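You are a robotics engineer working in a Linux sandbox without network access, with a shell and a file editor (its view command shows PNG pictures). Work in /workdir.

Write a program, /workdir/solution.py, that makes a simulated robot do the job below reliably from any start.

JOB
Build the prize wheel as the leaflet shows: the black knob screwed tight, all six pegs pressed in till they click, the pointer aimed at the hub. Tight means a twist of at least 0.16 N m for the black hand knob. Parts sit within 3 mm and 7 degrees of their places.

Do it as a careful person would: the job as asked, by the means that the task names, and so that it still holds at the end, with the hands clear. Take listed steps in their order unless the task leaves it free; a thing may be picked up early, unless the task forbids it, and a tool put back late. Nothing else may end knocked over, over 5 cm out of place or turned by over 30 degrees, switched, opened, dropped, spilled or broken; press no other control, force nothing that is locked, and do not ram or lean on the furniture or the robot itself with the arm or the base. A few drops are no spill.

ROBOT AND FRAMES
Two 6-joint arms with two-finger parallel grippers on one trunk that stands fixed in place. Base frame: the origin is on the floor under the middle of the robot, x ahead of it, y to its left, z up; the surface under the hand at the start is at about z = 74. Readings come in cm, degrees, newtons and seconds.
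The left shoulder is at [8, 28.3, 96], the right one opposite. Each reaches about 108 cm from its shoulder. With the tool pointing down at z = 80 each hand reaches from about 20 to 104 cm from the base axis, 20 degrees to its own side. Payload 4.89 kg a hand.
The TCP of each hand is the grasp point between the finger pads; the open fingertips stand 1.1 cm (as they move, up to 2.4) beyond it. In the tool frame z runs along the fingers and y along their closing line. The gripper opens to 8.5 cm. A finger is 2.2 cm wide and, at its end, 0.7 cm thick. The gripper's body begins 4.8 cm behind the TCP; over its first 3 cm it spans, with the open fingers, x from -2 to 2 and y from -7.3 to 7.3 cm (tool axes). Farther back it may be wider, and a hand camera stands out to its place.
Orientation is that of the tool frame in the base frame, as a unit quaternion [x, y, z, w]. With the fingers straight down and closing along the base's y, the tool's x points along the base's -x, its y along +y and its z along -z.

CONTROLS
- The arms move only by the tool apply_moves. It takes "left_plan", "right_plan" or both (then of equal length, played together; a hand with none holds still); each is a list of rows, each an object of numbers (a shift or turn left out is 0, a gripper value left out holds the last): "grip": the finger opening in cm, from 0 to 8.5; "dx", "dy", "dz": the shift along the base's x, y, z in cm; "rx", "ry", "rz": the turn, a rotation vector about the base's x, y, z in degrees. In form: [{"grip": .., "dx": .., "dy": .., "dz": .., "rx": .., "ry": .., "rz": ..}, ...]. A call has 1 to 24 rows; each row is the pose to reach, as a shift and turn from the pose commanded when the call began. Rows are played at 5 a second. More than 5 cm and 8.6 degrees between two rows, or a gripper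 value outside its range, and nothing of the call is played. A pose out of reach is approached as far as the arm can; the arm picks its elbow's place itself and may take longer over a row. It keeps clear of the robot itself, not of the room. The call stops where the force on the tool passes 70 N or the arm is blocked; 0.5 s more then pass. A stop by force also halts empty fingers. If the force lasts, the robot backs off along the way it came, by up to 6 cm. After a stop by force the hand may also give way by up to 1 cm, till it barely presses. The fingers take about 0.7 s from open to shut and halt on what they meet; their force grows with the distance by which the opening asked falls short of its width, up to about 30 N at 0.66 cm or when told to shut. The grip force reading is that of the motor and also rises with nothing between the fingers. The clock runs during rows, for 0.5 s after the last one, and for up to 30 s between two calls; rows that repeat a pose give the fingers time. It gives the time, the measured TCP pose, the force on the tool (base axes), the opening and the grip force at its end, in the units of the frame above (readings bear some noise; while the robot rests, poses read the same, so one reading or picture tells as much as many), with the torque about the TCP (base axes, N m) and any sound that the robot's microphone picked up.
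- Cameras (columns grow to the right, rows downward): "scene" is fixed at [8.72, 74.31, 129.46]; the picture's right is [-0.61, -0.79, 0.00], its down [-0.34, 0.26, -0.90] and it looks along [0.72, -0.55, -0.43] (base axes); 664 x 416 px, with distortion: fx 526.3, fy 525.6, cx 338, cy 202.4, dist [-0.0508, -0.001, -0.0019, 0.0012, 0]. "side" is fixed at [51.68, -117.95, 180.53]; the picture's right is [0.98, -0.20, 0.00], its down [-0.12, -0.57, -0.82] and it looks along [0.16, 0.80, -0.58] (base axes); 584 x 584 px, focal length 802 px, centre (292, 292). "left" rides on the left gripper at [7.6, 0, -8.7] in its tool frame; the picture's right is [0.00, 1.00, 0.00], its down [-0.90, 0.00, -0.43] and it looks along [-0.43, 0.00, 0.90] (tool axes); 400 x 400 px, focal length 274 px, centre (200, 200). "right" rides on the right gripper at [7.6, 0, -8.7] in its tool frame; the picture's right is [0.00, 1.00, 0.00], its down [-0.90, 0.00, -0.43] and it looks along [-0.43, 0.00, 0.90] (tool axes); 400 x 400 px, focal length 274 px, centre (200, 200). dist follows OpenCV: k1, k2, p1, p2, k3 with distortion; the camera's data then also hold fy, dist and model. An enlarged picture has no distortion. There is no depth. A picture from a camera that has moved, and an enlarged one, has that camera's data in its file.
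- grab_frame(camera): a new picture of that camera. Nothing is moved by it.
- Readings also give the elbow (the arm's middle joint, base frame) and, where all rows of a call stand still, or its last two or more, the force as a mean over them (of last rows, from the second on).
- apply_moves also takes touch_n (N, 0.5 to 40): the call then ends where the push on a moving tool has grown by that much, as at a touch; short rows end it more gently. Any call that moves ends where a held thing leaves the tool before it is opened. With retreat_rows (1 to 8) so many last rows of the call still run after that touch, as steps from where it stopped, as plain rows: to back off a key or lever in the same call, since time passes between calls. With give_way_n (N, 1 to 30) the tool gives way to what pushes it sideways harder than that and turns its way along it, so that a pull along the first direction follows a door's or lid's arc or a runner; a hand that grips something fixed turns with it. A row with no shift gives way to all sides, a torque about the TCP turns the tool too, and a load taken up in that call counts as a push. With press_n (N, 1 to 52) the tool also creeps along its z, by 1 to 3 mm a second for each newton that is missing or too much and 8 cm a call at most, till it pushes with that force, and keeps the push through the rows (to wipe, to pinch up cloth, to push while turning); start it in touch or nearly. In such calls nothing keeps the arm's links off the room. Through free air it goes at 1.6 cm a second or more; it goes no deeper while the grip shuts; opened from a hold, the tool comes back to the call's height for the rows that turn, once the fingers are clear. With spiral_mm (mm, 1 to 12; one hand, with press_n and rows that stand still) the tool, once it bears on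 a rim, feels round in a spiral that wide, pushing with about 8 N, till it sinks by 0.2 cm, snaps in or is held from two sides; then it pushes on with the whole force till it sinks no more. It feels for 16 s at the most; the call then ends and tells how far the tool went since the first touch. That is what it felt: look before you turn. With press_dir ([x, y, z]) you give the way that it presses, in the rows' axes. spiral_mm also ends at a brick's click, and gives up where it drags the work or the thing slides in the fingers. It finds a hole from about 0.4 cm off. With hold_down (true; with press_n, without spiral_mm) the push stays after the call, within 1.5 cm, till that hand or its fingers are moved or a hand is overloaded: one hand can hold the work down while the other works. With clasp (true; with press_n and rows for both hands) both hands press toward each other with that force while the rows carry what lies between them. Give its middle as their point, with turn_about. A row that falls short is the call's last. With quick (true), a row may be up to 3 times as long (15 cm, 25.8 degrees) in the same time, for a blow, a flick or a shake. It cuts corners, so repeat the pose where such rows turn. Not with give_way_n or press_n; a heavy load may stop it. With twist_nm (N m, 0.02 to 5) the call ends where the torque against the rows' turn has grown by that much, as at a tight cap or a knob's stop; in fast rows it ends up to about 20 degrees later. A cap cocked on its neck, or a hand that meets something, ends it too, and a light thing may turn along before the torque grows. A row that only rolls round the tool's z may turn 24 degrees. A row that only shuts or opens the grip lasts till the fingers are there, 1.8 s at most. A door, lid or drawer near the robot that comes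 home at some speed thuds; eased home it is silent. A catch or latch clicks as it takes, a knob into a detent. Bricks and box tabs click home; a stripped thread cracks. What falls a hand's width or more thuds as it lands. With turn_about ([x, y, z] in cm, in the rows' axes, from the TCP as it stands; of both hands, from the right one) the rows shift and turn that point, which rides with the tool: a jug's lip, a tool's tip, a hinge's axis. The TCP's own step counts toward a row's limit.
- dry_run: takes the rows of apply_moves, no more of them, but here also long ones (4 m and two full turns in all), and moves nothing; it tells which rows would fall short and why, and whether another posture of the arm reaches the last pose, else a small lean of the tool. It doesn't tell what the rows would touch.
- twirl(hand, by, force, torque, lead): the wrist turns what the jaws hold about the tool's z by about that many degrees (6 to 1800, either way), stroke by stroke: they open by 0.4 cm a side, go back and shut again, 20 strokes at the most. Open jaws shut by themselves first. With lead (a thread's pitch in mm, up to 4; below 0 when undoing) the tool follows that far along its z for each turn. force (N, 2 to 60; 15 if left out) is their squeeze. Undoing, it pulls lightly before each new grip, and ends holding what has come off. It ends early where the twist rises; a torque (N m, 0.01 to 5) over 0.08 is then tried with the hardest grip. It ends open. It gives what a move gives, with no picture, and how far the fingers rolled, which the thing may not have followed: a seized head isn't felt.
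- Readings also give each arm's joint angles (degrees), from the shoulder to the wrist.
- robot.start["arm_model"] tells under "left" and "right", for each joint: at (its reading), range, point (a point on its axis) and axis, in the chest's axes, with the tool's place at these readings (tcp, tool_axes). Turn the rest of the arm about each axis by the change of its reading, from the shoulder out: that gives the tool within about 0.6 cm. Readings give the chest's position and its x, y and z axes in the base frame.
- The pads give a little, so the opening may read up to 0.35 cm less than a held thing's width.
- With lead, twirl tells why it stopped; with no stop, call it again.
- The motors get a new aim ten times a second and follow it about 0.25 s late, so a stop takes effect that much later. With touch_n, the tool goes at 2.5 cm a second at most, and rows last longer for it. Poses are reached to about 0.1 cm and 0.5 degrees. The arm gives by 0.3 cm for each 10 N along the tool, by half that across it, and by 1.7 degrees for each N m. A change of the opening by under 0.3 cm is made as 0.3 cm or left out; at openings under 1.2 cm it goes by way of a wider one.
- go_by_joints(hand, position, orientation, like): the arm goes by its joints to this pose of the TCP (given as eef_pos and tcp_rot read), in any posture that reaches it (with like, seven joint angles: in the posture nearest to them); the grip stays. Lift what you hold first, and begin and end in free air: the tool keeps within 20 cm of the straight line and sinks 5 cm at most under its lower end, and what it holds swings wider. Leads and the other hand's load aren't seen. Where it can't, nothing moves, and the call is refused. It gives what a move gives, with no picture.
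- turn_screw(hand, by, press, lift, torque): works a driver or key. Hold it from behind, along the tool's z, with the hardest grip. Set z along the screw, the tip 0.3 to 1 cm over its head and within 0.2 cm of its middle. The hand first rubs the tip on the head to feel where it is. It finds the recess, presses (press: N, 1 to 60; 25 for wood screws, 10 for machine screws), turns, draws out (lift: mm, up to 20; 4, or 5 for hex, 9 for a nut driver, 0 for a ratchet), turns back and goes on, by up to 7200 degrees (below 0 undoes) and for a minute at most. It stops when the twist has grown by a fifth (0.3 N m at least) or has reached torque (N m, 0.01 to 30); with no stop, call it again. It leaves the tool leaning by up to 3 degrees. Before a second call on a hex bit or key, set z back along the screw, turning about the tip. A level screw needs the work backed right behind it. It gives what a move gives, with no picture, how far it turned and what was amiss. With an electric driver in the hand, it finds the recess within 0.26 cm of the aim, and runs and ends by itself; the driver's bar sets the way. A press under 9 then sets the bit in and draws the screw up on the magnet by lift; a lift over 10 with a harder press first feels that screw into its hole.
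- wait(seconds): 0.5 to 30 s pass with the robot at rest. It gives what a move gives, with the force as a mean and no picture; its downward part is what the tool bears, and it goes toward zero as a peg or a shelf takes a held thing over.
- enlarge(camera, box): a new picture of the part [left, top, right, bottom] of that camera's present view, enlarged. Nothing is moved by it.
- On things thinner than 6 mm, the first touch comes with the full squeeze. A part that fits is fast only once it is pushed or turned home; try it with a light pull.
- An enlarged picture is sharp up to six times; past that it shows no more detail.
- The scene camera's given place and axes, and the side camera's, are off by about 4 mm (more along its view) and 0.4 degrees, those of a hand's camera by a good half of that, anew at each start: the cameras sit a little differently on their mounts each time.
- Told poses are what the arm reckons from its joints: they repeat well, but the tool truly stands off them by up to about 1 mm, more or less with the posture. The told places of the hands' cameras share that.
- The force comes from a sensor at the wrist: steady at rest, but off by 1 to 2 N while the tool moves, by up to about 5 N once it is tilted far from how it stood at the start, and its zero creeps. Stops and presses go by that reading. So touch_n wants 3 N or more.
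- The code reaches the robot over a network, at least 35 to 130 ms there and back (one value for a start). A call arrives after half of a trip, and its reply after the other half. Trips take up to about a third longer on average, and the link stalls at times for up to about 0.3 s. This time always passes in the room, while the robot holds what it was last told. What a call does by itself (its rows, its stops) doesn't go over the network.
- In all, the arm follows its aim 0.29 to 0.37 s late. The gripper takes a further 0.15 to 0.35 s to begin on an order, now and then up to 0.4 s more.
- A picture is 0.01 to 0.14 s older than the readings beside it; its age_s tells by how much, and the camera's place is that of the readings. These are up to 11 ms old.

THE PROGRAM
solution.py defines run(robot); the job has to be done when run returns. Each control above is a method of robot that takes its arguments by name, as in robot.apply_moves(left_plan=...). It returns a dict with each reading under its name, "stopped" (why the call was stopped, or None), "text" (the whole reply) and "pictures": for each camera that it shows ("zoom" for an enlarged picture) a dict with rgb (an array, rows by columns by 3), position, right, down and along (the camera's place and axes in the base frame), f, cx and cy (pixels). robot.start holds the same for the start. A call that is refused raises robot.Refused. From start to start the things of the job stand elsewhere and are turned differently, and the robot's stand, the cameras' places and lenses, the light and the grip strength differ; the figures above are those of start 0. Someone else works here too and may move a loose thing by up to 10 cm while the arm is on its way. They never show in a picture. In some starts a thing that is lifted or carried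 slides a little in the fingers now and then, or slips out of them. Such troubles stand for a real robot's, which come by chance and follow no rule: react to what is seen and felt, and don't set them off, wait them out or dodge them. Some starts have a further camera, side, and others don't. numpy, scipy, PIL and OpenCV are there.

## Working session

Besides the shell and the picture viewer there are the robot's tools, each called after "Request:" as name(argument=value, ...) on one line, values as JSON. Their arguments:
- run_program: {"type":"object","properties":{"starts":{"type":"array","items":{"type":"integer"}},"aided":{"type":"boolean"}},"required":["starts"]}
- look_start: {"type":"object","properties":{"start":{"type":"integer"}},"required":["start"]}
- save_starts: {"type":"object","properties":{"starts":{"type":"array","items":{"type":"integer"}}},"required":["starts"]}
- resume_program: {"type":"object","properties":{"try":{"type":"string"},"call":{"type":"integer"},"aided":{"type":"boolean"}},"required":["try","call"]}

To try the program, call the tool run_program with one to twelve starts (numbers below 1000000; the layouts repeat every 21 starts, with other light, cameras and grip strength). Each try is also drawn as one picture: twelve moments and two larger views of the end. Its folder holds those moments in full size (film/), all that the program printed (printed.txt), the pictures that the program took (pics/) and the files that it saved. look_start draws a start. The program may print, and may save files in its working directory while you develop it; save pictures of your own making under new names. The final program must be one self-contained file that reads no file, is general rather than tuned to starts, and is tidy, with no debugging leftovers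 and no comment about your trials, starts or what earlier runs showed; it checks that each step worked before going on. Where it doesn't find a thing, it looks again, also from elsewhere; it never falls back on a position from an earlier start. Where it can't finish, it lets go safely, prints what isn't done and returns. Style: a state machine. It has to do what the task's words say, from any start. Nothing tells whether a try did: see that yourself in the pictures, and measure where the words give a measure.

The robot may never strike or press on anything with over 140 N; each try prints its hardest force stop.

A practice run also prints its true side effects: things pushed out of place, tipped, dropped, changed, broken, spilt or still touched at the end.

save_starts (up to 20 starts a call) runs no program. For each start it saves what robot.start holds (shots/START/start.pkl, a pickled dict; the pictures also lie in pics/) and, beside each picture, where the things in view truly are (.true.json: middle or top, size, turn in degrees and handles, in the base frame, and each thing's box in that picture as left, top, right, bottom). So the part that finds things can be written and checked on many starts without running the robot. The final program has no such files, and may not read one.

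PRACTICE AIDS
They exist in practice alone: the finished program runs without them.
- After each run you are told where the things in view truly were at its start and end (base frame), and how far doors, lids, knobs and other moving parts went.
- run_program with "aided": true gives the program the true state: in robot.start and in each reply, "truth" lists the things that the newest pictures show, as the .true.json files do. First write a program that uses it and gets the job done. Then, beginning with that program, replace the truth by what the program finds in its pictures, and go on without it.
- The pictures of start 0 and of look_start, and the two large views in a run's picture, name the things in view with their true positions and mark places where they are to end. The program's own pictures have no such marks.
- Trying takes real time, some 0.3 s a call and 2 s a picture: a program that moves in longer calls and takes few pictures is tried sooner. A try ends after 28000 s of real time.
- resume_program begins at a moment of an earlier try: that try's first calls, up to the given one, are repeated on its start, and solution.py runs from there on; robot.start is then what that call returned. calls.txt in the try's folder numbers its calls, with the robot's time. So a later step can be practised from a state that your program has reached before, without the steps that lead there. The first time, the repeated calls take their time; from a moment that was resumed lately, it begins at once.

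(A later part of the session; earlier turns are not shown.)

```bash
cd /workdir; sed -n 1,700p solution.py
```

```text
"""Builds the prize wheel: disc, wheel, washer, knob, six pegs, post and pointer, in the leaflet's order.

Parts are found with the hand cameras by fitting their outlines, carried by whichever hand
reaches both ends, and set in by touch. Lengths are in cm, angles in degrees, poses are 4 x 4
matrices in the base frame, but with heights counted from the table. A part's origin is the
middle of the face that it sits on.
"""
import enum
import functools
import itertools
import math
from dataclasses import dataclass

import cv2
import numpy as np
from numpy.linalg import inv, norm
from scipy import ndimage, signal
from scipy.optimize import least_squares
from scipy.spatial.transform import Rotation


# ---------------------------------------------------------------------------- geometry

def frame(xyz=(0, 0, 0), yaw=0.0, pitch=0.0):
    """The pose at xyz that is turned about z by yaw, then about its own y by pitch."""
    cy, sy = math.cos(math.radians(yaw)), math.sin(math.radians(yaw))
    cp, sp = math.cos(math.radians(pitch)), math.sin(math.radians(pitch))
    return np.array([[cy * cp, -sy, cy * sp, xyz[0]],
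                     [sy * cp, cy, sy * sp, xyz[1]],
                     [-sp, 0.0, cp, xyz[2]],
                     [0.0, 0.0, 0.0, 1.0]])


def posed(xyz, axes):
    pose = frame(xyz)
    pose[:3, :3] = axes
    return pose


def nudge(xyz, rotvec):
    return posed(xyz, Rotation.from_rotvec(rotvec, degrees=True).as_matrix())


def raised(pose, dz):
    return frame((0, 0, dz)) @ pose


def tool_at(xyz, yaw=0.0, lean=0.0):
    """A tool pose with a level closing line; the fingers lean from straight down toward the heading yaw."""
    return frame(xyz, yaw, 180.0 - lean)


def apply(pose, points):
    return np.asarray(points, float) @ pose[:3, :3].T + pose[:3, 3]


def wrap(angle, period=360.0):
    return (angle + period / 2) % period - period / 2


def heading(vector):
    return math.degrees(math.atan2(vector[1], vector[0]))


def direction(angle):
    return np.array([math.cos(math.radians(angle)), math.sin(math.radians(angle)), 0.0])


def yaw_of(pose):
    return wrap(heading(pose[:3, 1]) - 90)


def lean_of(tool):
    return math.degrees(math.atan2(tool[:3, 2] @ direction(yaw_of(tool)), -tool[2, 2]))


def tilt_of(pose):
    return math.degrees(math.acos(np.clip(pose[2, 2], -1, 1)))


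def upturned(pose):
    return tilt_of(pose) > 135


def turned(pose, angle, point):
    """The pose turned about the upright through a point."""
    return frame(point, angle) @ frame(-np.asarray(point)) @ pose


def apart(a, b):
    """The level distance between two poses."""
    return norm(a[:2, 3] - b[:2, 3])


def ramp(value, low, high):
    return np.clip((value - low) / (high - low), 0, 1)


def band(value, *corners):
    """0 outside the outer two of four corners, and 1 between the inner two."""
    return ramp(value, *corners[:2]) - ramp(value, *corners[2:])


def lathe(*profile, at=(0, 0), sides=48):
    """The corners of a convex turned body, given as (radius, height) pairs."""
    a = np.arange(sides) * 2 * np.pi / sides
    return np.vstack([np.c_[at[0] + r * np.cos(a), at[1] + r * np.sin(a), np.full(sides, z)] for r, z in profile])


def prism(corners, *heights):
    return np.array([(x, y, z) for z in heights for x, y in corners], float)


def block(*profile, at=(0, 0)):
    """The corners of a convex square body, given as (side, height) pairs."""
    return np.array([(at[0] + i * side / 2, at[1] + j * side / 2, z)
                     for side, z in profile for i in (-1, 1) for j in (-1, 1)], float)


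def star(*heights):
    """The knob's six-lobed head as convex pieces; a hollow lies toward x."""
    rim = [direction(a)[:2] * (1.657 - 0.131 * math.cos(math.radians(6 * a))) for a in np.arange(0, 367.5, 7.5)]
    return [prism([-0.2 * rim[i + 1], *rim[i:i + 3]], *heights) for i in range(0, 48, 2)]


# ---------------------------------------------------------------------------- the kit

def tint(view, red, blue, red_spread, blue_spread):
    """How well each pixel matches a hue, from 0 to 1. Hues are log ratios against the table's green."""
    return np.exp(-0.5 * (((view.red - red) / red_spread) ** 2 + ((view.blue - blue) / blue_spread) ** 2))


def patch_sizes(mask):
    """For each pixel of a mask, the size of the patch that it belongs to."""
    labels = ndimage.label(mask)[0]
    return np.bincount(labels.ravel())[labels]


def cloth(view):
    return tint(view, 0.0, 0.0, 0.10, 0.14)


def off_cloth(view):
    return 1 - cloth(view)


def white(view):
    return tint(view, 0.215, 0.10, 0.09, 0.11) * ramp(view.light, -0.9, -0.4)


def bright(view):
    return white(view) * ramp(view.light, -0.2, 0.2)


def black(view):
    return tint(view, 0.22, 0.17, 0.11, 0.11)


def dull_black(view):
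    neutral = ramp(view.red + view.blue, 0.1, 0.3) * ramp(-np.abs(view.red - view.blue), -0.3, -0.15)
    return neutral * ramp(-view.light, -0.45, -0.1)


def dark(view):
    return ramp(np.median(view.light) - view.light, 0.35, 1.1)


def glossy_black(view):
    return np.maximum(dull_black(view), dark(view))


def walnut(view):
    return band(view.red, 0.15, 0.4, 0.75, 0.95) * band(view.blue, -0.55, -0.35, 0.05, 0.2)


def birch(view):
    return tint(view, 0.35, -0.05, 0.07, 0.09)


def beech(view):
    sheen = 0.1 * ramp(view.light, 0.25, 0.5)
    return band(view.red, 0.36, 0.46, 0.68, 0.8) * ramp(view.blue, -0.7, -0.55) * ramp(sheen - view.blue, 0.14, 0.26)


def brass(view):
    """Its hue lies between the wheel's yellow and orange. A glint can look like those, but is smaller than a sector."""
    yellowish = ramp(-view.blue, 0.25, 0.7) * band(view.red, 0.05, 0.25, 0.85, 1.1)
    paint = (yellowish > 0.1) & (np.abs(view.red - 0.52) > 0.1) & (view.light > 0.25)
    return yellowish * ~(paint & (patch_sizes(paint) > 10 * view.table_scale ** 2))


def scarlet(view):
    return ramp(view.red, 0.6, 1.1) * ramp(-np.abs(view.blue), -0.6, -0.35)


def painted(view):
    """The wheel's face with its white rim, against the table, the base or its own dark side."""
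    face = np.maximum(bright(view), ramp(np.hypot(view.red - 0.3, view.blue), 0.45, 0.7) * ramp(view.light, -0.5, -0.1))
    return cv2.morphologyEx(face, cv2.MORPH_CLOSE, cv2.getStructuringElement(cv2.MORPH_ELLIPSE, (7, 7)))


SECTOR_HUES = ((0.64, 0.91), (-0.42, 0.70), (-0.54, -0.49), (0.35, -1.10), (0.76, -0.82), (1.37, 0.03))

PEG_TRAY, PARTS_TRAY = 1.55, 2.05
BASE_TOP, AXLE_TOP, SOCKET = 2.0, 7.2, 11.2
WHEEL_SEAT, WHEEL_FACE, HUB_TOP, KNOB_SEAT, POST_SHOULDER = 2.8, 3.8, 5.6, 6.2, 4.6
LEVELS = (0.0, PEG_TRAY, PARTS_TRAY, WHEEL_FACE)        # what a loose part can rest on
HOLE_RING = 7.4
THREAD_PITCH = 0.125
FAIR_FIT, CLOSE_FIT = 0.62, 0.85        # shares of a part's outline that are found in a picture


@dataclass(frozen=True, eq=False)
class Kind:
    name: str
    solid: list             # convex pieces of the whole body
    marks: list             # (pieces, colour): the outlines by which it is located
    blob: object = None     # the colour by which it is first noticed
    fallen: tuple = ()      # (tilt, marks) for each way in which it can lie after a fall
    fallen_fit: float = FAIR_FIT    # how well those marks have to fit
    stands: bool = False    # whether it can be stood up again on the bare table
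    width: float = 0.0      # between the pads
    waist: tuple = (0, 0, 0)    # the point that the pads close on
    tips: float = 0.0       # height of the fingertips over its origin when held
    grips: tuple = ()       # headings in its own frame at which the pads lie flat; none for a round one
    period: int = 0         # the least turn that brings it onto itself; 0 for a round one
    easy_lean: int = 0      # the fingers lean farther than this only where they must
    tray: float = 0.0       # height of its tray
    stroke: float = 0.0     # the way from first touch to its seat

    def points(self):
        return np.vstack(self.solid)

    @property
    def radius(self):
        return norm(self.points[:, :2], axis=1).max()

    @property
    def top(self):
        return self.points[:, 2].max()

    @property
    def bottom(self):
        return self.points[:, 2].min()

    def lying(self, pose):
        return bool(self.fallen) and tilt_of(pose) > 30

    def marks_in(self, pose):
        return min([(0, self.marks), *self.fallen], key=lambda way: abs(way[0] - tilt_of(pose)))[1]

    def turn_spread(self, pose):
        """How far a fit may turn the part; not at all if it looks the same at every turn."""
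        return 30.0 * bool(self.period or self.lying(pose))

    def lowest(self, pose):
        return apply(pose, self.points)[:, 2].min()

    def resting(self, pose, level):
        """The pose moved up or down till the part rests on a level."""
        return raised(pose, level - self.lowest(pose))

    def off_level(self, pose):
        """How far the part would have to rise to rest on the nearest level, or to stand in a hole there."""
        heights = [self.lowest(pose)] + [pose[2, 3]] * (not self.lying(pose))
        return min((level - z for level in LEVELS for z in heights), key=abs)

    def oddness(self, pose):
        """How much a pose speaks against the fit that gave it: off a level, fallen over or sunk into the table."""
        return 0.25 * min(abs(self.off_level(pose)), 1) + 0.04 * self.lying(pose) + 0.2 * (self.lowest(pose) < -0.3)


def _base():
    rounds = np.linspace((9.98, 0.0), (2.72, 10.99), 6)
    slab = [lathe((r, 0), (r, BASE_TOP), at=(x, 0), sides=96) for r, x in rounds]
    axle = [lathe((0.6, BASE_TOP), (0.6, AXLE_TOP))]
    return Kind('base', slab + axle, [([np.vstack([slab[0], slab[-1]])], off_cloth)])


def _disc():
    body = [lathe((2.6, 0), (2.6, 0.8))]
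    return Kind('disc', body, [(body, white)], white,
                width=5.2, waist=(0, 0, 0.5), tips=0.12, easy_lean=10, stroke=AXLE_TOP - BASE_TOP)


def _wheel():
    hub = [lathe((1.667, 1.0), (1.667, 2.7), (1.567, 2.8))]
    holes = [lathe((0.3, 1.0), at=HOLE_RING * direction(a), sides=16) for a in range(0, 360, 60)]
    marks = [([lathe((8.81, 1.0), sides=96)], painted), (holes, dark), (hub, beech)]
    return Kind('wheel', [lathe((8.8, 0), (8.8, 1.0), sides=96)] + hub, marks,
                width=3.31, waist=(0, 0, 2.0), tips=1.2, period=360, easy_lean=15, stroke=AXLE_TOP - WHEEL_SEAT)


def _washer():
    body = [lathe((1.4, 0), (1.4, 0.5))]
    return Kind('washer', body, [(body, brass)], brass,
                width=2.8, waist=(0, 0, 0.35), tips=0.03, easy_lean=6, tray=PARTS_TRAY, stroke=AXLE_TOP - HUB_TOP)


def _knob():
    """On its side it can lie at any roll, so there its head counts as round, and fits less well."""
    body = [lathe((1.0, 0), (1.0, 1.2)), lathe((1.69, 1.2), (1.69, 2.38))]
    dome = [lathe((1.2, 2.38), (0.8, 2.6))]
    fallen = ((58, [(body, glossy_black)]), (90, [(body, glossy_black)]), (180, [(star(1.2), black)]))
    return Kind('knob', body + dome, [(star(2.38), black)], glossy_black, fallen, fallen_fit=0.47, stands=True,
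                width=3.42, waist=(0, 0, 1.8), tips=1.0, grips=tuple(range(0, 360, 60)), period=60,
                stroke=AXLE_TOP - KNOB_SEAT)


def _peg():
    body = [lathe((0.655, 0), (0.655, 1.81), (0.57, 2.05), (0.37, 2.2), sides=32)]
    pin = [lathe((0.3, 0), (0.3, -0.75), (0.18, -0.9), sides=16)]
    fallen = tuple((tilt, [(body, white), (pin, beech)]) for tilt in (90, 180))
    return Kind('peg', body + pin, [(body, white)], white, fallen, fallen_fit=0.5,
                width=1.3, waist=(0, 0, 1.15), tips=0.4, easy_lean=30, tray=PEG_TRAY, stroke=0.9)


def _post():
    body = [block((2.0, 0), (2.0, 2.52)), block((1.1, 2.52), (1.1, 3.6), (0.72, 3.8))]
    tenon = [block((1.4, 0), (1.4, -1.22), (1.1, -1.4))]
    return Kind('post', body + tenon, [(body, beech)], beech, ((90, [(body + tenon, beech)]),), stands=True,
                width=2.0, waist=(0, 0, 1.9), tips=1.2, grips=(0, 90, 180, 270), period=90, easy_lean=30,
                tray=PARTS_TRAY, stroke=1.4)


def _pointer():
    """The tip lies toward -x."""
    head = [(-2.92, 0), (-1.11, 1.4), (-1.11, -1.4)]
    halves = [[(-1.4, 1.1 * s), (2.2, 1.1 * s), (1.71, 0), (-1.4, -1.1 * s)] for s in (1, -1)]
    body = [prism(corners, 0, 1.0) for corners in [head] + halves]
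    return Kind('pointer', body, [(body, scarlet)], scarlet,
                width=2.2, waist=(0.45, 0, 0.55), tips=0.1, grips=(0, 180), period=360, easy_lean=10,
                tray=PARTS_TRAY, stroke=1.2)


BASE, DISC, WHEEL, WASHER, KNOB = _base(), _disc(), _wheel(), _washer(), _knob()
PEG, POST, POINTER = _peg(), _post(), _pointer()
PEG_HOLE = [([lathe((0.307, 0), sides=24)], dark)]
POST_HOLE = [([block((1.425, 0))], dark)]


# ---------------------------------------------------------------------------- seeing

def table_colour(rgb):
    """The table's colour in a picture taken over it: that of the greenest large area."""
    soft = cv2.blur(rgb.astype(np.float32), (5, 5)).reshape(-1, 3)
    greenness = np.log((soft[:, 1] + 4) / (soft[:, 0] + 4))
    return np.median(soft[np.abs(greenness - np.percentile(greenness, 85)) < 0.08], axis=0)


class View:
    """A hand camera's picture, split into hue and lightness, with the poses of camera and tool."""

    def __init__(self, picture, colour, tool, mount):
        self.tool, self.eye = tool, tool @ mount
        self.focal, self.centre = picture['f'], np.array([picture['cx'], picture['cy']])
        soft = (cv2.GaussianBlur(picture['rgb'].astype(np.float32), (0, 0), 1.0) + 4) / (np.float32(colour) + 4)
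        self.channels = cv2.split(soft)
        self.red = np.log(soft[..., 0] / soft[..., 1])
        self.blue = np.log(soft[..., 2] / soft[..., 1])
        self.light = np.log(soft.max(axis=2))
        self.hidden = np.zeros(self.light.shape, np.uint8)
        self.table_scale = self.scale(self.onto(np.array(self.light.shape[::-1]) / 2, 0))
        self.maps = {}

    def map(self, colour):
        if colour not in self.maps:
            self.maps[colour] = np.float32(colour(self))
        return self.maps[colour]

    def pixels(self, in_camera):
        return in_camera[..., :2] / np.maximum(in_camera[..., 2:], 0.5) * self.focal + self.centre

    def project(self, points):
        return self.pixels(apply(inv(self.eye), points))

    def onto(self, pixel, z):
        """The point at height z that a pixel shows."""
        ray = self.eye[:3, :3] @ np.r_[(pixel - self.centre) / self.focal, 1.0]
        return self.eye[:3, 3] + ray * (z - self.eye[2, 3]) / min(ray[2], -1e-3)

    def scale(self, point):
        """Pixels for each cm at a point."""
        return self.focal / max(apply(inv(self.eye), point)[2], 1.0)

    def cover(self, pieces, pose):
        """The pixels that a body covers."""
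        mask = np.zeros_like(self.hidden)
        for piece in pieces:
            hull = cv2.convexHull(np.float32(self.project(apply(pose, piece))))
            cv2.fillConvexPoly(mask, np.int32(np.round((hull - 0.5) * 16)), 1, shift=4)
< truncated lines 393-407 >
... z)
        steps = np.arange(-span, span, cell)
        x, y = np.meshgrid(middle[0] + steps, middle[1] + steps, indexing='ij')
        return np.stack([x, y, np.full_like(x, z)], axis=-1)


def sample(image, px):
    px = np.asarray(px, np.float32)
    if px.size == 0:
        return np.zeros(px.shape[:-1])
    grid = px.reshape(len(px) if px.ndim > 1 else 1, -1, 2) - 0.5
    values = cv2.remap(np.float32(image), grid, None, cv2.INTER_LINEAR, borderMode=cv2.BORDER_REPLICATE)
    return values.reshape(px.shape[:-1])


@dataclass
class Trace:
    """Points of a body's outline and where a picture shows the edge at each of them."""
    view: View
    points: np.ndarray
    edges: np.ndarray
    normals: np.ndarray
    weights: np.ndarray

    def gaps(self, in_camera):
        return ((self.view.pixels(apply(in_camera, self.points)) - self.edges) * self.normals).sum(axis=1)


def outline(view, pieces, in_camera, spacing=4.0):
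    """Points along a body's visible silhouette, with their pixels and outward normals."""
    points, normals = [], []
    for piece in pieces:
        px = view.pixels(apply(in_camera, piece))
        start = cv2.convexHull(np.float32(px), returnPoints=False).ravel()
        end = np.roll(start, -1)
        side = px[end] - px[start]
        length = norm(side, axis=1) + 1e-9
        way = np.r_[0, np.cumsum(length)]
        count = int(np.clip(way[-1] / spacing, 12, 300))
        along = (np.arange(count) + 0.5) * way[-1] / count
        i = np.searchsorted(way, along) - 1
        share = ((along - way[i]) / length[i])[:, None]
        points.append(piece[start[i]] * (1 - share) + piece[end[i]] * share)
        normals.append(np.c_[side[i, 1], -side[i, 0]] / length[i, None])
    points, normals = np.vstack(points), np.vstack(normals)
    px = view.pixels(apply(in_camera, points))
    pose = view.eye @ in_camera
    keep = view.shows(apply(pose, points)) & (sample(view.cover(pieces, pose), px + 2 * normals) < 0.3)
    return points[keep], px[keep], normals[keep]


def falls(image, px, normals, reach):
    """How much an image drops outward, at each whole pixel up to reach across an outline."""
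    profile = sample(image, px[:, None] + np.arange(-reach - 3, reach + 4.0)[:, None] * normals[:, None])
    return sum(k * profile[:, i:i + 2 * reach + 1] for i, k in enumerate((0.25, 0.4, 0.35, 0, -0.35, -0.4, -0.25)))


def trace(view, pieces, colour, in_camera, reach):
    """Seeks, up to reach pixels across the outline, where the colour ends; with no colour, any edge."""
    points, px, normals = outline(view, pieces, in_camera)
    if colour:
        fall = falls(view.map(colour), px, normals, reach)
    else:
        contrast = norm([falls(channel, px, normals, reach) for channel in view.channels], axis=0)
        fall = 1.5 * contrast / np.exp(sample(view.light, px))[:, None]
    rows = np.arange(len(px))
    best = np.argmax(fall * (1 - 0.3 * np.linspace(-1, 1, 2 * reach + 1) ** 2), axis=1)
    peak = np.clip(best, 1, 2 * reach - 1)
    before, at, after = fall[rows, peak - 1], fall[rows, peak], fall[rows, peak + 1]
    offset = peak - reach + np.clip(0.5 * (before - after) / np.minimum(before - 2 * at + after, -1e-6), -1, 1)
    return Trace(view, points, px + offset[:, None] * normals, normals, ramp(fall[rows, best], 0.08, 0.35))


def solve(traces, place, values, spread, softness=1.0):
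    """The values that lay the outlines on their edges; place(values, view) is the body's pose in a camera."""
    def residuals(v):
        return np.concatenate([t.gaps(place(v, t.view)) * t.weights for t in traces] + [v / spread])
    return least_squares(residuals, values, loss='cauchy', f_scale=softness, x_scale=np.minimum(spread, 1), max_nfev=15).x


def fit(marks, views, place, spread, reach=12, values=None):
    """Fits outlines by colour from coarse to fine, then by contrast, which is sharper.

    Returns the values and the share of the outline that lies where its colour ends.
    """
    def traces(px, by_colour=True):
        return [trace(v, pieces, by_colour and colour, place(values, v), px) for v in views for pieces, colour in marks]
    spread = np.array(spread, float)
    values = np.zeros(len(spread)) if values is None else values
    for px in (reach, max(reach * 2 // 3, 5), max(reach // 3, 5)):
        values = solve(traces(px), place, values, spread, max(2.0, px / 4))
    for px in (4, 2):
        values = solve(traces(px, by_colour=False), place, values, spread)
    hits = np.concatenate([(np.abs(t.gaps(place(values, t.view))) < 3.5) * t.weights for t in traces(5)])
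    return values, hits.sum() / max(len(hits), 20)


def best_fit(fits):
    """The best of some (pose, quality) pairs."""
    return max(fits, key=lambda pair: pair[1])


def refine(marks, views, pose, slack=0.3, rise=0.0, tilt=0.0, turn=30.0):
    """Corrects a pose that is off by up to slack; it may also rise, tilt and turn by about as much as given."""
    def moved(v):
        return frame(pose[:3, 3]) @ nudge(v[:3], v[3:]) @ posed((0, 0, 0), pose[:3, :3])
    reach = int(np.clip(slack * max(v.scale(pose[:3, 3]) for v in views), 4, 45))
    spread = np.maximum([5, 5, rise, tilt, tilt, turn], 1e-4)
    values, quality = fit(marks, views, lambda v, view: inv(view.eye) @ moved(v), spread, reach)
    return moved(values), quality


def triangulate(kind, views, pose):
    """A part's place in two views and how well it fits, given a pose that is right as far as the first one tells."""
    marks = kind.marks_in(pose)
    pieces, colour = marks[0]
    ray = apply(pose, np.vstack(pieces)).mean(axis=0) - views[0].eye[:3, 3]
    evidence = (views[1].map(kind.blob or colour) - 0.4) * (1 - views[1].hidden)
    poses = [frame(ray / ray[2] * dz) @ pose for dz in np.arange(-2.4, 4.1, 0.2)]
    pose = max(poses, key=lambda p: (evidence * views[1].cover(pieces, p)).sum() / views[1].scale(p[:3, 3]) ** 2)
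    for slack in (0.08 * kind.radius + 0.3, 0.2):
        pose, quality = refine(marks, views, pose, slack, rise=1.0, turn=kind.turn_spread(pose))
    return pose, quality


def leaning(kind, views, guess):
    """The best fit of a flat round part that leans steeply on something, whichever way."""
    middle = apply(guess, kind.waist)
    starts = [frame(middle, yaw, 55) @ frame(-np.array(kind.waist)) for yaw in range(0, 360, 45)]
    return best_fit(refine(kind.marks, views, triangulate(kind, views, start)[0], 0.3, 1.0, 5.0) for start in starts)


def measure(kind, views, guesses):
    """The best of some guesses at a part's pose, corrected by two views, and how well it fits."""
    for guess in [pose for pose in guesses if kind.lying(pose)]:
        guesses = guesses + [turned(guess, 180, apply(guess, np.vstack(kind.marks_in(guess)[0][0])).mean(axis=0))]
    fits = [triangulate(kind, views, guess) for guess in guesses]
    pose, quality = max(fits, key=lambda pair: pair[1] - kind.oddness(pair[0]))
    if quality < CLOSE_FIT:
        tilted, better = refine(kind.marks_in(pose), views, pose, 0.08 * kind.radius + 0.3, 1.0, 5.0, kind.turn_spread(pose))
        if kind is WASHER and better < CLOSE_FIT and (steep := leaning(kind, views, guesses[0]))[1] > CLOSE_FIT:
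            tilted, better = steep
        if better > quality + 0.12:
            return tilted, better
    error = kind.off_level(pose)
    if abs(error) < (0.5 if kind.lying(pose) else 0.25):
        pose = refine(kind.marks_in(pose), views, raised(pose, error), 0.2, turn=kind.turn_spread(pose))[0]
    return pose, quality


def filled(kind, view, pose):
    """How much of a part's place has its colour in a view."""
    pieces, colour = kind.marks_in(pose)[0]
    cover = view.cover(pieces, pose)
    return (view.map(kind.blob or colour) * cover).sum() / cover.sum() if cover.any() else 1.0


def fit_mount(kind, views, pose):
    """The camera's pose on its hand and a resting part's pose that agree with all views, and how well they do."""
    mount = inv(views[0].tool) @ views[0].eye
    spread = np.array([5, 5, 5, 0.5, 0.5, 1.0, 1, 1, 1])

    def place(v, view):
        return inv(view.tool @ mount @ nudge(v[3:6], v[6:])) @ frame(v[:3]) @ pose

    def origin_in(view):
        cover = view.cover(kind.marks[0][0], pose)
        shifts = [centroid(mask) - centroid(cover) for mask in blobs(view, kind.blob) if mask.sum() > 0.3 * cover.sum()]
        return view.project(pose[:3, 3]) + min(shifts, key=norm, default=0)
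    origins = [(view, origin_in(view)) for view in views]

    def residuals(v):
        return np.concatenate([(view.pixels(place(v, view)[:3, 3]) - px) / 4 for view, px in origins] + [v / spread])
    values, quality = fit(kind.marks, views, place, spread, 18, least_squares(residuals, np.zeros(9), loss='soft_l1').x)
    return mount @ nudge(values[3:6], values[6:]), frame(values[:3]) @ pose, quality


def blobs(view, colour):
    """The solid patches of a colour, as masks; small holes count with them, and thin lines and letters don't count."""
    mask = (view.map(colour) > 0.45) & (view.hidden == 0)
    holes = ndimage.binary_fill_holes(ndimage.binary_dilation(mask)) & ~ndimage.binary_dilation(mask)
    mask |= ndimage.binary_dilation(holes & (patch_sizes(holes) < 6 * view.table_scale ** 2), iterations=2)
    brush = cv2.getStructuringElement(cv2.MORPH_ELLIPSE, (2 * max(int(0.25 * view.table_scale), 2) + 1,) * 2)
    labels, count = ndimage.label(cv2.morphologyEx(np.uint8(mask), cv2.MORPH_OPEN, brush))
    sizes = np.bincount(labels.ravel())
    return [np.uint8(labels == i) for i in range(1, count + 1) if sizes[i] >= 20]


def centroid(mask):
    m = cv2.moments(mask, binaryImage=True)
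    return np.array([m['m10'], m['m01']]) / max(m['m00'], 1) + 0.5


def share_round(view, mask, colour):
    """How much of what lies round a patch has a colour."""
    gap = int(2 + 0.08 * math.sqrt(mask.sum()))
    distance = cv2.distanceTransform(1 - mask, cv2.DIST_L2, 3)
    ring = (distance > gap) & (distance < 2.5 * gap) & (view.hidden == 0)
    return (view.map(colour)[ring] > 0.3).sum() / max(ring.sum(), 1)


def overlay(view, mask, pieces, pose):
    """Slides a body at its height onto a patch. Returns its pose and how well the two cover each other."""
    z = apply(pose, np.vstack(pieces))[:, 2].mean()
    target = view.onto(centroid(mask), z)
    pose = frame((*(target - pose[:3, 3])[:2], 0)) @ pose
    pose = frame(target - view.onto(centroid(view.cover(pieces, pose)), z)) @ pose
    cover = view.cover(pieces, pose) & (1 - view.hidden)
    return pose, (cover & mask).sum() / max((cover | mask).sum(), 1)


def match_patch(kind, view, mask, pose):
    """Slides and turns a small part at its height till it best explains a patch. Returns its pose and how well it does."""
    pieces = kind.solid if kind is KNOB else kind.marks_in(pose)[0][0]
    period = 360 if kind.lying(pose) else kind.period
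    pose, score = overlay(view, mask, pieces, pose)
    if score > 0.3 and period:
        pose, score = best_fit(overlay(view, mask, pieces, frame(yaw=a) @ pose) for a in range(0, period, 10))
    return pose, score * view.shows(apply(pose, np.vstack(pieces))).mean()


def sector_maps(view):
    return [tint(view, red, blue, 0.22, 0.28) for red, blue in SECTOR_HUES]


def spot_wheel(view, z):
    """The wheel with its underside at height z, by the order of its colours round the hub."""
    grid = view.floor_plan(z + 1.0)
    px, seen = view.project(grid), view.shows(grid)
    phases = sum(sample(hue, px) * np.exp(-1j * math.radians(30 + 60 * k)) for k, hue in enumerate(sector_maps(view)))
    steps = np.arange(-21, 22) * 0.4
    offsets = steps[:, None] + 1j * steps[None, :]
    kernel = np.exp(1j * np.angle(offsets)) * (np.abs(offsets) > 2.5) * (np.abs(offsets) < 8.3)
    match = signal.fftconvolve(phases * seen, kernel[::-1, ::-1], mode='same') / np.abs(kernel).sum()
    best = np.unravel_index(np.abs(match).argmax(), match.shape)
    if abs(match[best]) < 0.28:
        return []
    return [(frame((*grid[best][:2], z), math.degrees(np.angle(match[best]))), abs(match[best]))]


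def turn_to_sectors(view, wheel):
    """The wheel's pose turned to where its sectors have their colours; as it was if too little of it shows."""
    angles = np.arange(0, 360, 0.5)
    rings = wheel[:3, 3] + np.array([[r * direction(a) + (0, 0, 1) for r in np.arange(3.5, 8.4, 0.5)] for a in angles])
    seen = view.shows(rings)
    if seen.mean() < 0.3:
        return wheel
    shares = [(sample(hue, view.project(rings)) * seen).sum(axis=1) for hue in sector_maps(view)]
    match = sum(np.roll(share, -120 * k - i) for k, share in enumerate(shares) for i in range(120))
    return frame(wheel[:3, 3], angles[ndimage.gaussian_filter1d(match, 3, mode='wrap').argmax()] - 0.25)


def spot_axle(view):
    """The bare base's axle, as the middle of a round of walnut with the table about it."""
    grid = view.floor_plan(BASE_TOP)
    wood, green = (np.float32(view.at(colour, grid) * view.shows(grid)) for colour in (walnut, cloth))
    steps = np.arange(-30, 31) * 0.4
    radii = np.hypot(steps[:, None], steps[None, :])
    inside, border = (np.float32(mask) / mask.sum() for mask in (radii < 9.8, (radii > 10.2) & (radii < 12)))
    match = cv2.filter2D(wood - green, -1, inside) * np.sqrt(np.maximum(cv2.filter2D(green, -1, border), 0))
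    best = np.unravel_index(match.argmax(), match.shape)
    return [(frame((*grid[best][:2], 0)), match[best])] if match[best] > 0.35 else []


def turn_to_nose(view, axle):
    """The base's pose about an axle, turned to where the most walnut stands out."""
    nose = [(x, y, BASE_TOP) for x in np.arange(10.3, 13.4, 0.3) for y in np.linspace(-1, 1, 9) * (14.2 - x) * 0.85]
    poses = [frame((*axle[:2, 3], 0), yaw) for yaw in range(0, 360, 4)]
    points = np.array([apply(pose, nose) for pose in poses])
    wood = view.at(walnut, points) * (1 - view.at(birch, points)) - view.at(cloth, points)
    return poses[(wood * view.shows(points)).mean(axis=1).argmax()]


def tray_edges(view):
    """The trays' edges in a view, as rows of (x, y, radius, top)."""
    grid = view.floor_plan(PARTS_TRAY, cell=0.3, span=15.0)
    tray = ndimage.binary_opening((view.at(birch, grid) > 0.4) & view.shows(grid), np.ones((3, 3)))
    edge = grid[tray & ~ndimage.binary_erosion(tray)]
    return np.c_[edge[:, :2], np.full(len(edge), 0.25), edge[:, 2]]


def free_spots(view, radius):
    """Places with bare table that far all round, the roomiest and nearest first."""
    grid = view.floor_plan(0.0)
    free = (view.at(cloth, grid) > 0.2) & view.shows(grid)
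    room = 0.4 * ndimage.distance_transform_edt(np.pad(ndimage.binary_closing(free), 1))[1:-1, 1:-1]
    points, room = grid[room > radius][:, :2], room[room > radius]
    spots = []
    for point in points[np.argsort(0.2 * (points[:, 0] + np.abs(points[:, 1])) - np.minimum(room, radius + 2))]:
        if all(norm(point - spot) > 5 for spot in spots):
            spots.append(point)
    return spots
```

```bash
cd /workdir; sed -n 700,1130p solution.py
```

```text
# ---------------------------------------------------------------------------- the arms

WIDE = 8.5
MOUNT = posed((7.57, 0, -8.65), np.array([[0, 1, 0], [-0.9026, 0, -0.4305], [-0.4305, 0, 0.9026]]).T)
ARM_LENGTH, WRIST_OFFSET, WRIST_LINK, WRIST_TO_TCP = 81.7, 13.4, 10.0, 24.2
TABLE = 74.0                # a first guess; each arm measures the table's height for itself
CRUISE = 10.4               # the lowest point of hand and load travels this far over the table
PARKING = np.array([44.0, 46.0, 26.0])      # for the left hand, and mirrored for the right
DOWN = [0.0, 0.0, -1.0]
PRESS_GIVE = 0.054          # cm for each newton


class Setback(Exception):
    """A step went wrong, and the job has to look again before it goes on."""


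def tip_length(opening):
    """How far the fingertips stand beyond the TCP."""
    return float(np.interp(opening, (0, 1.3, 2.5, 4.0, 5.5, 7.0, 8.5), (2.36, 2.39, 2.35, 2.2, 1.96, 1.58, 1.06)))


def box(*layers):
    """The corners of a body in the tool frame, from layers of (least x, most x, least y, most y, z)."""
    return np.array([(x, y, z) for x0, x1, y0, y1, z in layers for x in (x0, x1) for y in (y0, y1)], float)


def hand_pieces(opening):
    """The fingers, their links and the palm, as convex pieces in the tool frame."""
    tip, half = tip_length(opening), opening / 2
    finger = [box((-0.85, 0.85, half, half + 0.7, tip), (-1.1, 1.1, half, half + 0.7, tip - 0.4),
                  (-1.1, 1.1, half, half + 0.7, tip - 3.8)),
              box((-0.8, 0.8, half + 0.7, half + 1.0, tip - 0.65), (-0.8, 0.8, half + 0.7, half + 1.45, tip - 1.1),
                  (-1.3, 1.3, half + 0.5, half + 1.45, tip - 3.6)),
              box((-1.6, 1.6, half + 0.1, half + 2.6, tip - 3.6), (-2, 2, 0.7 + 0.3 * half, 6.4 + 0.22 * half, -6.5))]
    return finger + [piece * (1, -1, 1) for piece in finger] + [box((-2, 2, -3, 3, -4.8), (-2, 2, -3, 3, -6.5))]


@functools.lru_cache(None)
def hand_points(opening):
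    """Points along all edges of the hand, with its camera and what stands out behind, in the tool frame."""
    rear = [box((6.3, 9.8, -1.5, 1.5, -8.0), (6.3, 9.8, -1.5, 1.5, -11.2)),
            box((-5.3, 6.3, -1.5, 1.5, -8.0), (-5.3, 6.3, -3.8, 3.8, -11.7))]
    pairs = np.array([pair for piece in hand_pieces(opening) + rear for pair in itertools.combinations(piece, 2)])
    share = np.linspace(0, 1, 7)[:, None, None]
    points = (pairs[:, 0] * (1 - share) + pairs[:, 1] * share).reshape(-1, 3)
    return points[np.unique(np.round(points / 0.45), axis=0, return_index=True)[1]]


class Arm:
    """One arm with its gripper and camera. The closing line is always kept level."""

    def __init__(self, robot, name):
        self.robot, self.name, self.reading = robot, name, robot.start
        self.side = 1 if name == 'left' else -1
        self.shoulder = np.array([6.0, 42.0 * self.side, 96.0 - TABLE])
        self.mount, self.table, self.calibrated = MOUNT, TABLE, False
        self.aim = self.pose                    # the pose last commanded
        self.snapped = False                    # whether a snap was heard since this was last cleared
        self.load, self.hold = None, None       # the kind of part in the fingers and its pose in the tool frame
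        self.width = None                       # the opening with that part in them

    @property
    def pose(self):
        axes = Rotation.from_quat(self.reading[f'{self.name}_tcp_rot']).as_matrix()
        return raised(posed(self.reading[f'{self.name}_eef_pos'], axes), -self.table)

    @property
    def opening(self):
        return self.reading[f'{self.name}_opening']

    @property
    def force(self):
        return np.array(self.reading[f'{self.name}_wrist_force'])

    @property
    def twist(self):
        """The torque against a clockwise turn."""
        return self.reading[f'{self.name}_torque'][2]

    @property
    def roll(self):
        return self.posture(self.aim)[1]

    def outward(self, point):
        """The heading of the arm's plane with the wrist over a point."""
        way = point[:2] - self.shoulder[:2]
        return heading(way) + self.side * math.degrees(math.asin(WRIST_OFFSET / max(norm(way), 20)))

    def posture(self, tool):
        """For a tool pose: how much farther the arm could stretch, the wrist's roll and the wrist's first joint."""
        wrist = tool[:3, 3] - WRIST_TO_TCP * tool[:3, 2]
        plane = self.outward(wrist)
        link = np.cross(tool[:3, 2], direction(plane + 90))
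        link /= norm(link)
        joint = wrist - WRIST_LINK * link
        spare = ARM_LENGTH - math.hypot((joint - self.shoulder) @ direction(plane), joint[2] - self.shoulder[2])
        return spare, -heading((-tool[:3, 0] @ link, tool[:3, 1] @ link)), joint

    def within_reach(self, tool, margin=0.6):
        """The pose drawn toward the shoulder as far as it has to be."""
        while self.posture(tool)[0] < margin:
            tool = frame(-0.3 * direction(heading(tool[:2, 3] - self.shoulder[:2]))) @ tool
        return tool

    def lowest(self, tool):
        """The height of the lowest point of hand and load."""
        points = hand_points(0.0)
        if self.load:
            points = np.vstack([points, apply(self.hold, self.load.points)])
        return apply(tool, points)[:, 2].min()

    def aloft(self, tool):
        return self.within_reach(raised(tool, max(CRUISE - self.lowest(tool), 0)))

    def facing(self, point, distance, turn=0.0, floor=0.0):
        """A pose with a point that far ahead of the TCP and the hand above a floor; it leans out as far as needed."""
        for lean in range(0, 30, 5):
            tool = tool_at(point, self.outward(point) + turn, lean * math.cos(math.radians(turn))) @ frame((0, 0, -distance))
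            tool = raised(tool, max(floor - self.lowest(tool), 0))
            if self.posture(tool)[0] > 1:
                break
        return self.within_reach(tool)

    def vantage(self, point, distance, turn=0.0):
        return self.facing(point, distance, turn, CRUISE)

    def play(self, rows, free=True, **options):
        """Plays rows. Returns why they were stopped, or None. Only a move through free air shows the arm's true aim."""
        self.reading = self.robot.apply_moves(**{f'{self.name}_plan': rows}, **options)
        self.snapped |= 'snap' in str(self.reading.get('heard'))
        stopped = self.reading['stopped'] or ('out of reach' if 'out of reach' in self.reading['text'] else None)
        pose = self.pose
        if stopped or 'press_n' in options:
            self.aim = pose
        elif free:
            # The motors leave a small error standing. Only what goes beyond it tells that the aim has changed.
            shift = np.clip(self.aim[:3, 3] - pose[:3, 3], -0.06, 0.06)
            turn = np.clip(Rotation.from_matrix(self.aim[:3, :3] @ pose[:3, :3].T).as_rotvec(degrees=True), -0.3, 0.3)
            self.aim = posed(pose[:3, 3] + shift, nudge(shift, turn)[:3, :3] @ pose[:3, :3])
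        if self.load and self.opening < self.width - 0.4:
            kind, self.load = self.load, None
            raise Setback(f'the {kind.name} slipped out of the fingers')
        return stopped

    def move(self, *poses, step=3.5, grip=None, **options):
        """Goes in straight legs through the poses, step cm a row. Returns why it was stopped, or None."""
        def place(tool):
            middle = self.outward(tool[:3, 3])
            return np.r_[tool[:3, 3], middle + wrap(yaw_of(tool) - middle), lean_of(tool)]
        path = []
        for leg in itertools.pairwise((self.aim, *poses)):
            a, b = map(place, leg)
            margin = min(0.6, *(self.posture(end)[0] for end in leg)) - 0.05
            rows = math.ceil(norm((b - a)[:3]) / step + norm((b - a)[3:]) / 7.5 - 0.05)
            path += [self.within_reach(tool_at(p[:3], *p[3:]), margin) for p in np.linspace(a, b, rows + 1)[1:]]
        return self.follow(path + [poses[-1]], grip, **options)

    def follow(self, path, grip=None, **options):
        """Plays one row for each pose. Returns why it was stopped, or None."""
        for first in range(0, len(path), 20):
            now, leg = self.aim, path[first:first + 20]
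            rows = [row(tool[:3, 3] - now[:3, 3], tool[:3, :3] @ now[:3, :3].T, grip) for tool in leg]
            self.aim = leg[-1]
            if stopped := self.play(rows, **options):
                return stopped
        return None

    def go(self, *poses, **options):
        """A move through free air."""
        if self.move(*poses, **options):
            raise Setback(f'the {self.name} arm was stopped on its way')

    def travel(self, goal, grip=None):
        """Goes up, across and down to a pose. An arm that is stopped turns back, so as not to be caught there."""
        start = self.aloft(self.aim)
        if self.move(start, self.aloft(goal), goal, step=2.5 if self.load else 4.0, grip=grip):
            self.move(self.aloft(self.aim), start, touch_n=10)
            raise Setback(f'the {self.name} arm could not get through')

    def lower(self, tool):
        """Goes gently down to a pose, or till the hand touches."""
        self.move(raised(tool, -0.05), step=0.25, touch_n=5)

    def press(self, force, rows=5, **options):
        """Pushes straight down on the spot."""
        return self.play([row()] * rows, press_n=force, press_dir=DOWN, **options)

    def wring(self, axis, angle, force):
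        """Pushes down and turns to and fro about the upright through a point, so that what is pushed doesn't bind."""
        path = [turned(self.aim, angle * math.sin(i * math.pi / 6), axis) for i in range(13)]
        self.follow(path, press_n=force, press_dir=DOWN)

    def ease_off(self):
        """Takes back what a push has left the arm's aim below the hand."""
        self.play([row((0, 0, PRESS_GIVE * max(self.force[2], 0)))])

    def sink(self, depth):
        """Lowers the aim of a hand that holds something fixed, so that it bears on it."""
        self.move(raised(self.aim, -depth), free=False)

    def screw(self, axis, angle, step, lead=0.0, **options):
        """Turns clockwise straight above a point, step degrees a row, and sinks by lead cm a turn."""
        angles = np.linspace(0, angle, max(math.ceil(abs(angle) / step), 1) + 1)[1:]
        path = [tool_at((*axis[:2], self.aim[2, 3] - lead * a / 360), yaw_of(self.aim) - a) for a in angles]
        return self.follow(path + path[-1:] * 2, **options)

        self.play([row(grip=opening)], free=False)

    def picture(self):
        picture, = self.robot.grab_frame(camera=self.name)['pictures'].values()
        return picture

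    def colour(self):
        """The table's colour as this camera shows it, taken at its first look."""
        return table_colour(self.picture()['rgb'])

    def look(self, point=None, size=None):
        """The camera's whole view, or the part that many cm wide round a point, enlarged."""
        if point is None:
            picture = self.picture()
        else:
            whole = self.robot.start['pictures'][self.name]
            side = whole['rgb'].shape[0]
            x, y, depth = apply(inv(self.pose @ self.mount), point)
            half = int(np.clip(whole['f'] * size / max(depth, 1) / 2, side / 12 + 1, side / 2 - 1))
            u, v = (int(np.clip(side / 2 + whole['f'] * a / max(depth, 1), half, side - half)) for a in (x, y))
            picture = self.robot.enlarge(camera=self.name, box=[u - half, v - half, u + half, v + half])['pictures']['zoom']
        axes = Rotation.from_matrix(np.c_[picture['right'], picture['down'], picture['along']] @ MOUNT[:3, :3].T)
        view = View(picture, self.colour, posed(self.pose[:3, 3], axes.as_matrix()), self.mount)
        view.hide(hand_pieces(self.opening), view.tool)
        return view

    def look_past(self, point=None, size=None):
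        """A view in which the part in the fingers counts as hidden too."""
        view = self.look(point, size)
        if self.load:
            view.hide(self.load.solid, view.tool @ self.hold)
        return view


def row(shift=(0, 0, 0), turn=np.eye(3), grip=None):
    values = (*shift, *Rotation.from_matrix(turn).as_rotvec(degrees=True))
    entries = dict(zip(('dx', 'dy', 'dz', 'rx', 'ry', 'rz'), map(float, values)))
    return entries if grip is None else {**entries, 'grip': float(grip)}


# ---------------------------------------------------------------------------- choosing a hand and a grasp

JAW_GAP = 1.2               # the jaws are this much wider than a part that they are about to take
LET_GO = 0.6                # and this much wider than one that they release
LEANS = (0, 3, -3, 6, -6, 10, -10, 15, -15, 20, -20, 25, -25, 30, -30)
RIGHTING_LEANS = (30, 55, 60, -30, -55, -60)    # against the axis of a lying part, so that it can be stood up
REGRASP = 10                # the cost of one more grasp on a part's way
DEAD_END = 40               # the cost of a resting place from which no grasp leads on
PAD = np.array([(x, 0, -z) for x in np.linspace(-1.1, 1.1, 45) for z in np.arange(0, 3.8, 0.05)
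                if abs(x) < 0.86 + 0.625 * z])      # points of a finger pad, from its tip


@dataclass
class Grasp:
    cost: float
    arm: Arm
    tool: np.ndarray
    width: float            # of the part, along the closing line
    snug: bool              # whether the part is held so that it can be fitted; if not, it can only be moved aside


def pillars(things):
    """Rows of (x, y, radius, top): upright cylinders round the pieces of (kind, pose) pairs."""
    rows = []
    for kind, pose in things:
        for piece in kind.solid:
            points = apply(pose, piece)
            middle = (points.min(axis=0) + points.max(axis=0))[:2] / 2
            rows.append((*middle, norm(points[:, :2] - middle, axis=1).max(), points[:, 2].max()))
    return np.reshape(rows, (-1, 4))


def pads_over(point, tips, yaw, lean, width):
    """The tool pose with the middle of the pads on a point and the fingertips at a height."""
    pad = apply(tool_at((0, 0, 0), yaw, lean), PAD + (0, 0, tip_length(width)))
    height = tips - pad[:, 2].min()
    off_level = np.abs(pad[:, 2] + height - point[2])
    level = pad[off_level < off_level.min() + 0.08]
    return tool_at((*(point[:2] - level[:, :2].mean(axis=0)), height), yaw, lean)


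def snug_grasps(kind, pose):
    """(cost, tool pose, width) for the grasps that hold a part square to its axis, with a level closing line."""
    leans = RIGHTING_LEANS if kind.lying(pose) else LEANS
    floor = kind.lowest(pose) + min(kind.tips, 0.1)
    headings = kind.grips or range(0, 360, 15)
    if upturned(pose):
        pose = pose @ frame(2 * np.array(kind.waist), pitch=180)
    if tilt_of(pose) > 1:
        uphill = heading(pose[2, :2])
        headings = [a for a in (uphill, uphill + 180) if min((abs(wrap(a - grip)) for grip in kind.grips), default=0) < 8]
    for yaw, lean in itertools.product(headings, leans):
        tool = pose @ pads_over(np.array(kind.waist), kind.tips, yaw, lean, kind.width)
        tool = raised(tool, max(floor - apply(tool, PAD + (0, 0, tip_length(kind.width)))[:, 2].min(), 0))
        yield 0.0 if leans is RIGHTING_LEANS else 0.4 * max(abs(lean) - kind.easy_lean, 0), tool, kind.width


def loose_grasps(kind, pose):
    """(cost, tool pose, width) for grasps from any side and off the middle, for a part that is hard to get at."""
    for turn in range(0, 360, 15):
        axes = frame(yaw=yaw_of(pose) + turn)
        points = apply(inv(axes) @ pose, kind.points)
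        low, high = points.min(axis=0), points.max(axis=0)
        width = high[1] - low[1]
        for aside, lean in itertools.product((0, 0.4, -0.4, 0.8, -0.8), (0, 15, -15, 30)) if width < WIDE - JAW_GAP else ():
            middle = (low + high) / 2 + (aside, 0, 0)
            tool = axes @ pads_over(middle, max(low[2] + 0.1, middle[2] - 0.8), 0, lean, width)
            yield 2 + 3 * abs(aside) + 3 * abs(math.sin(math.radians(2 * turn))) + width / 2, tool, width


def clearance(tool, opening, obstacles):
    """The least gap between the hand and the obstacles."""
    points = apply(tool, hand_points(round(opening, 1)))
    near = obstacles[obstacles[:, 3] > points[:, 2].min()]
    near = near[norm(near[:, :2] - tool[:2, 3], axis=1) < near[:, 2] + 17]
    points = points[points[:, 2] < near[:, 3].max(initial=0) + 1]
    aside = np.hypot(points[:, :1] - near[:, 0], points[:, 1:2] - near[:, 1]) - near[:, 2]
    return np.maximum(aside, points[:, 2:] - near[:, 3]).min(initial=9.0)


def strain(arm, tool, opening, rise, obstacles):
    """How awkward a pose is, with a straight way of rise above it; infinite if it can't be taken."""
    spare, roll, joint = arm.posture(raised(tool, rise))
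    if spare < 0.6 or abs(roll) > 155 or abs(tool[2, 1]) > 0.15 or not -62 < lean_of(tool) < 37:
        return math.inf
    if joint[2] - rise < 10 or norm((joint - PARKING * (1, -arm.side, 1))[:2]) < 30:
        return math.inf
    gap = clearance(tool, opening, obstacles)
    if gap < 0.15:
        return math.inf
    stretch = 0.4 * max(3 - spare, 0) + 3 * max(1.6 - spare, 0)
    return abs(lean_of(tool)) / 10 + (roll / 70) ** 2 + 3 * max(1 - gap, 0) + stretch


def find_grasps(arms, kind, pose, obstacles, snug=True):
    """The grasps that the arms can take, the easiest first."""
    grasps = [Grasp(cost + strain(arm, tool, width + JAW_GAP, kind.top, obstacles), arm, tool, width, snug)
              for cost, tool, width in (snug_grasps if snug else loose_grasps)(kind, pose) for arm in arms]
    return sorted((grasp for grasp in grasps if grasp.cost < math.inf), key=lambda grasp: grasp.cost)


def way_out(kind, pose, obstacles):
    """The level shift that takes a hemmed-in part into the most room."""
    points = apply(pose, kind.points)[:, None, :2]

    def room(shift):
        return (norm(points + shift[:2] - obstacles[:, :2], axis=2) - obstacles[:, 2]).min(initial=9.0)
    return 3 * max(map(direction, range(0, 360, 15)), key=lambda way: sum(room(way * k) for k in (1, 2, 3)))


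def clear_of(point, obstacles):
    """The obstacles without those that stand on a point, as what a part is threaded on does."""
    return obstacles[norm(obstacles[:, :2] - point[:2], axis=1) > 1.2]


def placing_strain(arm, kind, tool, width, goal, obstacles):
    """How awkward it is to set a part at a goal with the tool in a pose. The knob is screwed on from straight above."""
    if kind is KNOB and goal[2, 3] > HUB_TOP and tilt_of(tool) < 178:
        return math.inf
    return strain(arm, tool, width + LET_GO, kind.stroke + 1, clear_of(goal[:, 3], obstacles))


def placeable(arms, kind, seat, obstacles):
    """Whether any grasp at all can bring a part to a seat."""
    return any(placing_strain(arm, kind, tool, width, seat, obstacles) < math.inf
               for _, tool, width in snug_grasps(kind, seat) for arm in arms)


def best_turn(arm, kind, hold, width, goal, obstacles):
    """The cost of setting a held part at a goal, and the best of the turns that leave the part looking the same."""
    return min((placing_strain(arm, kind, goal @ frame(yaw=turn) @ inv(hold), width, goal, obstacles), turn)
               for turn in range(0, 360, kind.period or 15))


def easiest(grasps, kind, pose, goal, obstacles):
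    """The cost of the easiest way to take a part to a goal in one grasp, and that grasp; None if there is none."""
    best, placing = (math.inf, None), {}
    for grasp in grasps:
        if grasp.cost >= best[0]:
            break
        hold = inv(grasp.tool) @ pose
        alike = grasp.snug and not kind.period and tilt_of(goal) < 1
        key = (grasp.arm, round(hold[0, 2], 2)) if alike else id(grasp)
        if key not in placing:
            placing[key] = best_turn(grasp.arm, kind, hold, grasp.width, goal, obstacles)[0]
        if grasp.cost + placing[key] < best[0]:
            best = grasp.cost + placing[key], grasp
    return best


def onward_cost(arms, kind, pose, seat, obstacles):
    """The cost of the next move from a pose: to the seat, or for a lying part, to stand it up where it is."""
    grasps = find_grasps(arms, kind, pose, obstacles)
    cost = easiest(grasps, kind, pose, seat, obstacles)[0]
    if cost == math.inf and kind.stands and kind.lying(pose):
        cost = easiest(grasps, kind, pose, kind.resting(frame(pose[:3, 3]), 0), obstacles)[0] + REGRASP
    return cost


def plan_rest(grasps, kind, pose, spots, seat, obstacles, arms):
    """The cost, grasp and resting pose of the best way to one of some free spots, with the next move in mind."""
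    laid = frame(pitch=90) if upturned(pose) else pose
    laid = kind.resting(frame(-apply(laid, kind.waist)) @ laid, 0)
    ways = [(grasps, frame(yaw=yaw) @ laid) for yaw in range(0, 360 if tilt_of(pose) > 1 else kind.period or 1, 30)]
    if kind.stands and kind.lying(pose):
        ways.insert(0, ([grasp for grasp in grasps if grasp.snug], kind.resting(frame(), 0)))
    best = math.inf, None, None
    for spot, (options, attitude) in itertools.product(spots, ways):
        rest = frame((*spot, 0)) @ attitude
        cost, grasp = easiest(options, kind, pose, rest, obstacles)
        if cost < best[0]:
            cost += min(onward_cost(arms, kind, rest, seat, obstacles), DEAD_END) + REGRASP * kind.lying(rest)
            best = min(best, (cost, grasp, rest), key=lambda way: way[0])
    return best


# ---------------------------------------------------------------------------- what stands where

FAR_EDGE = 104.0            # no hand reaches beyond this
SHARP = 20.0                # pixels for each cm; with fewer, a peg can't be told from the wheel's lettering
NO_OBSTACLES = np.zeros((0, 4))
```

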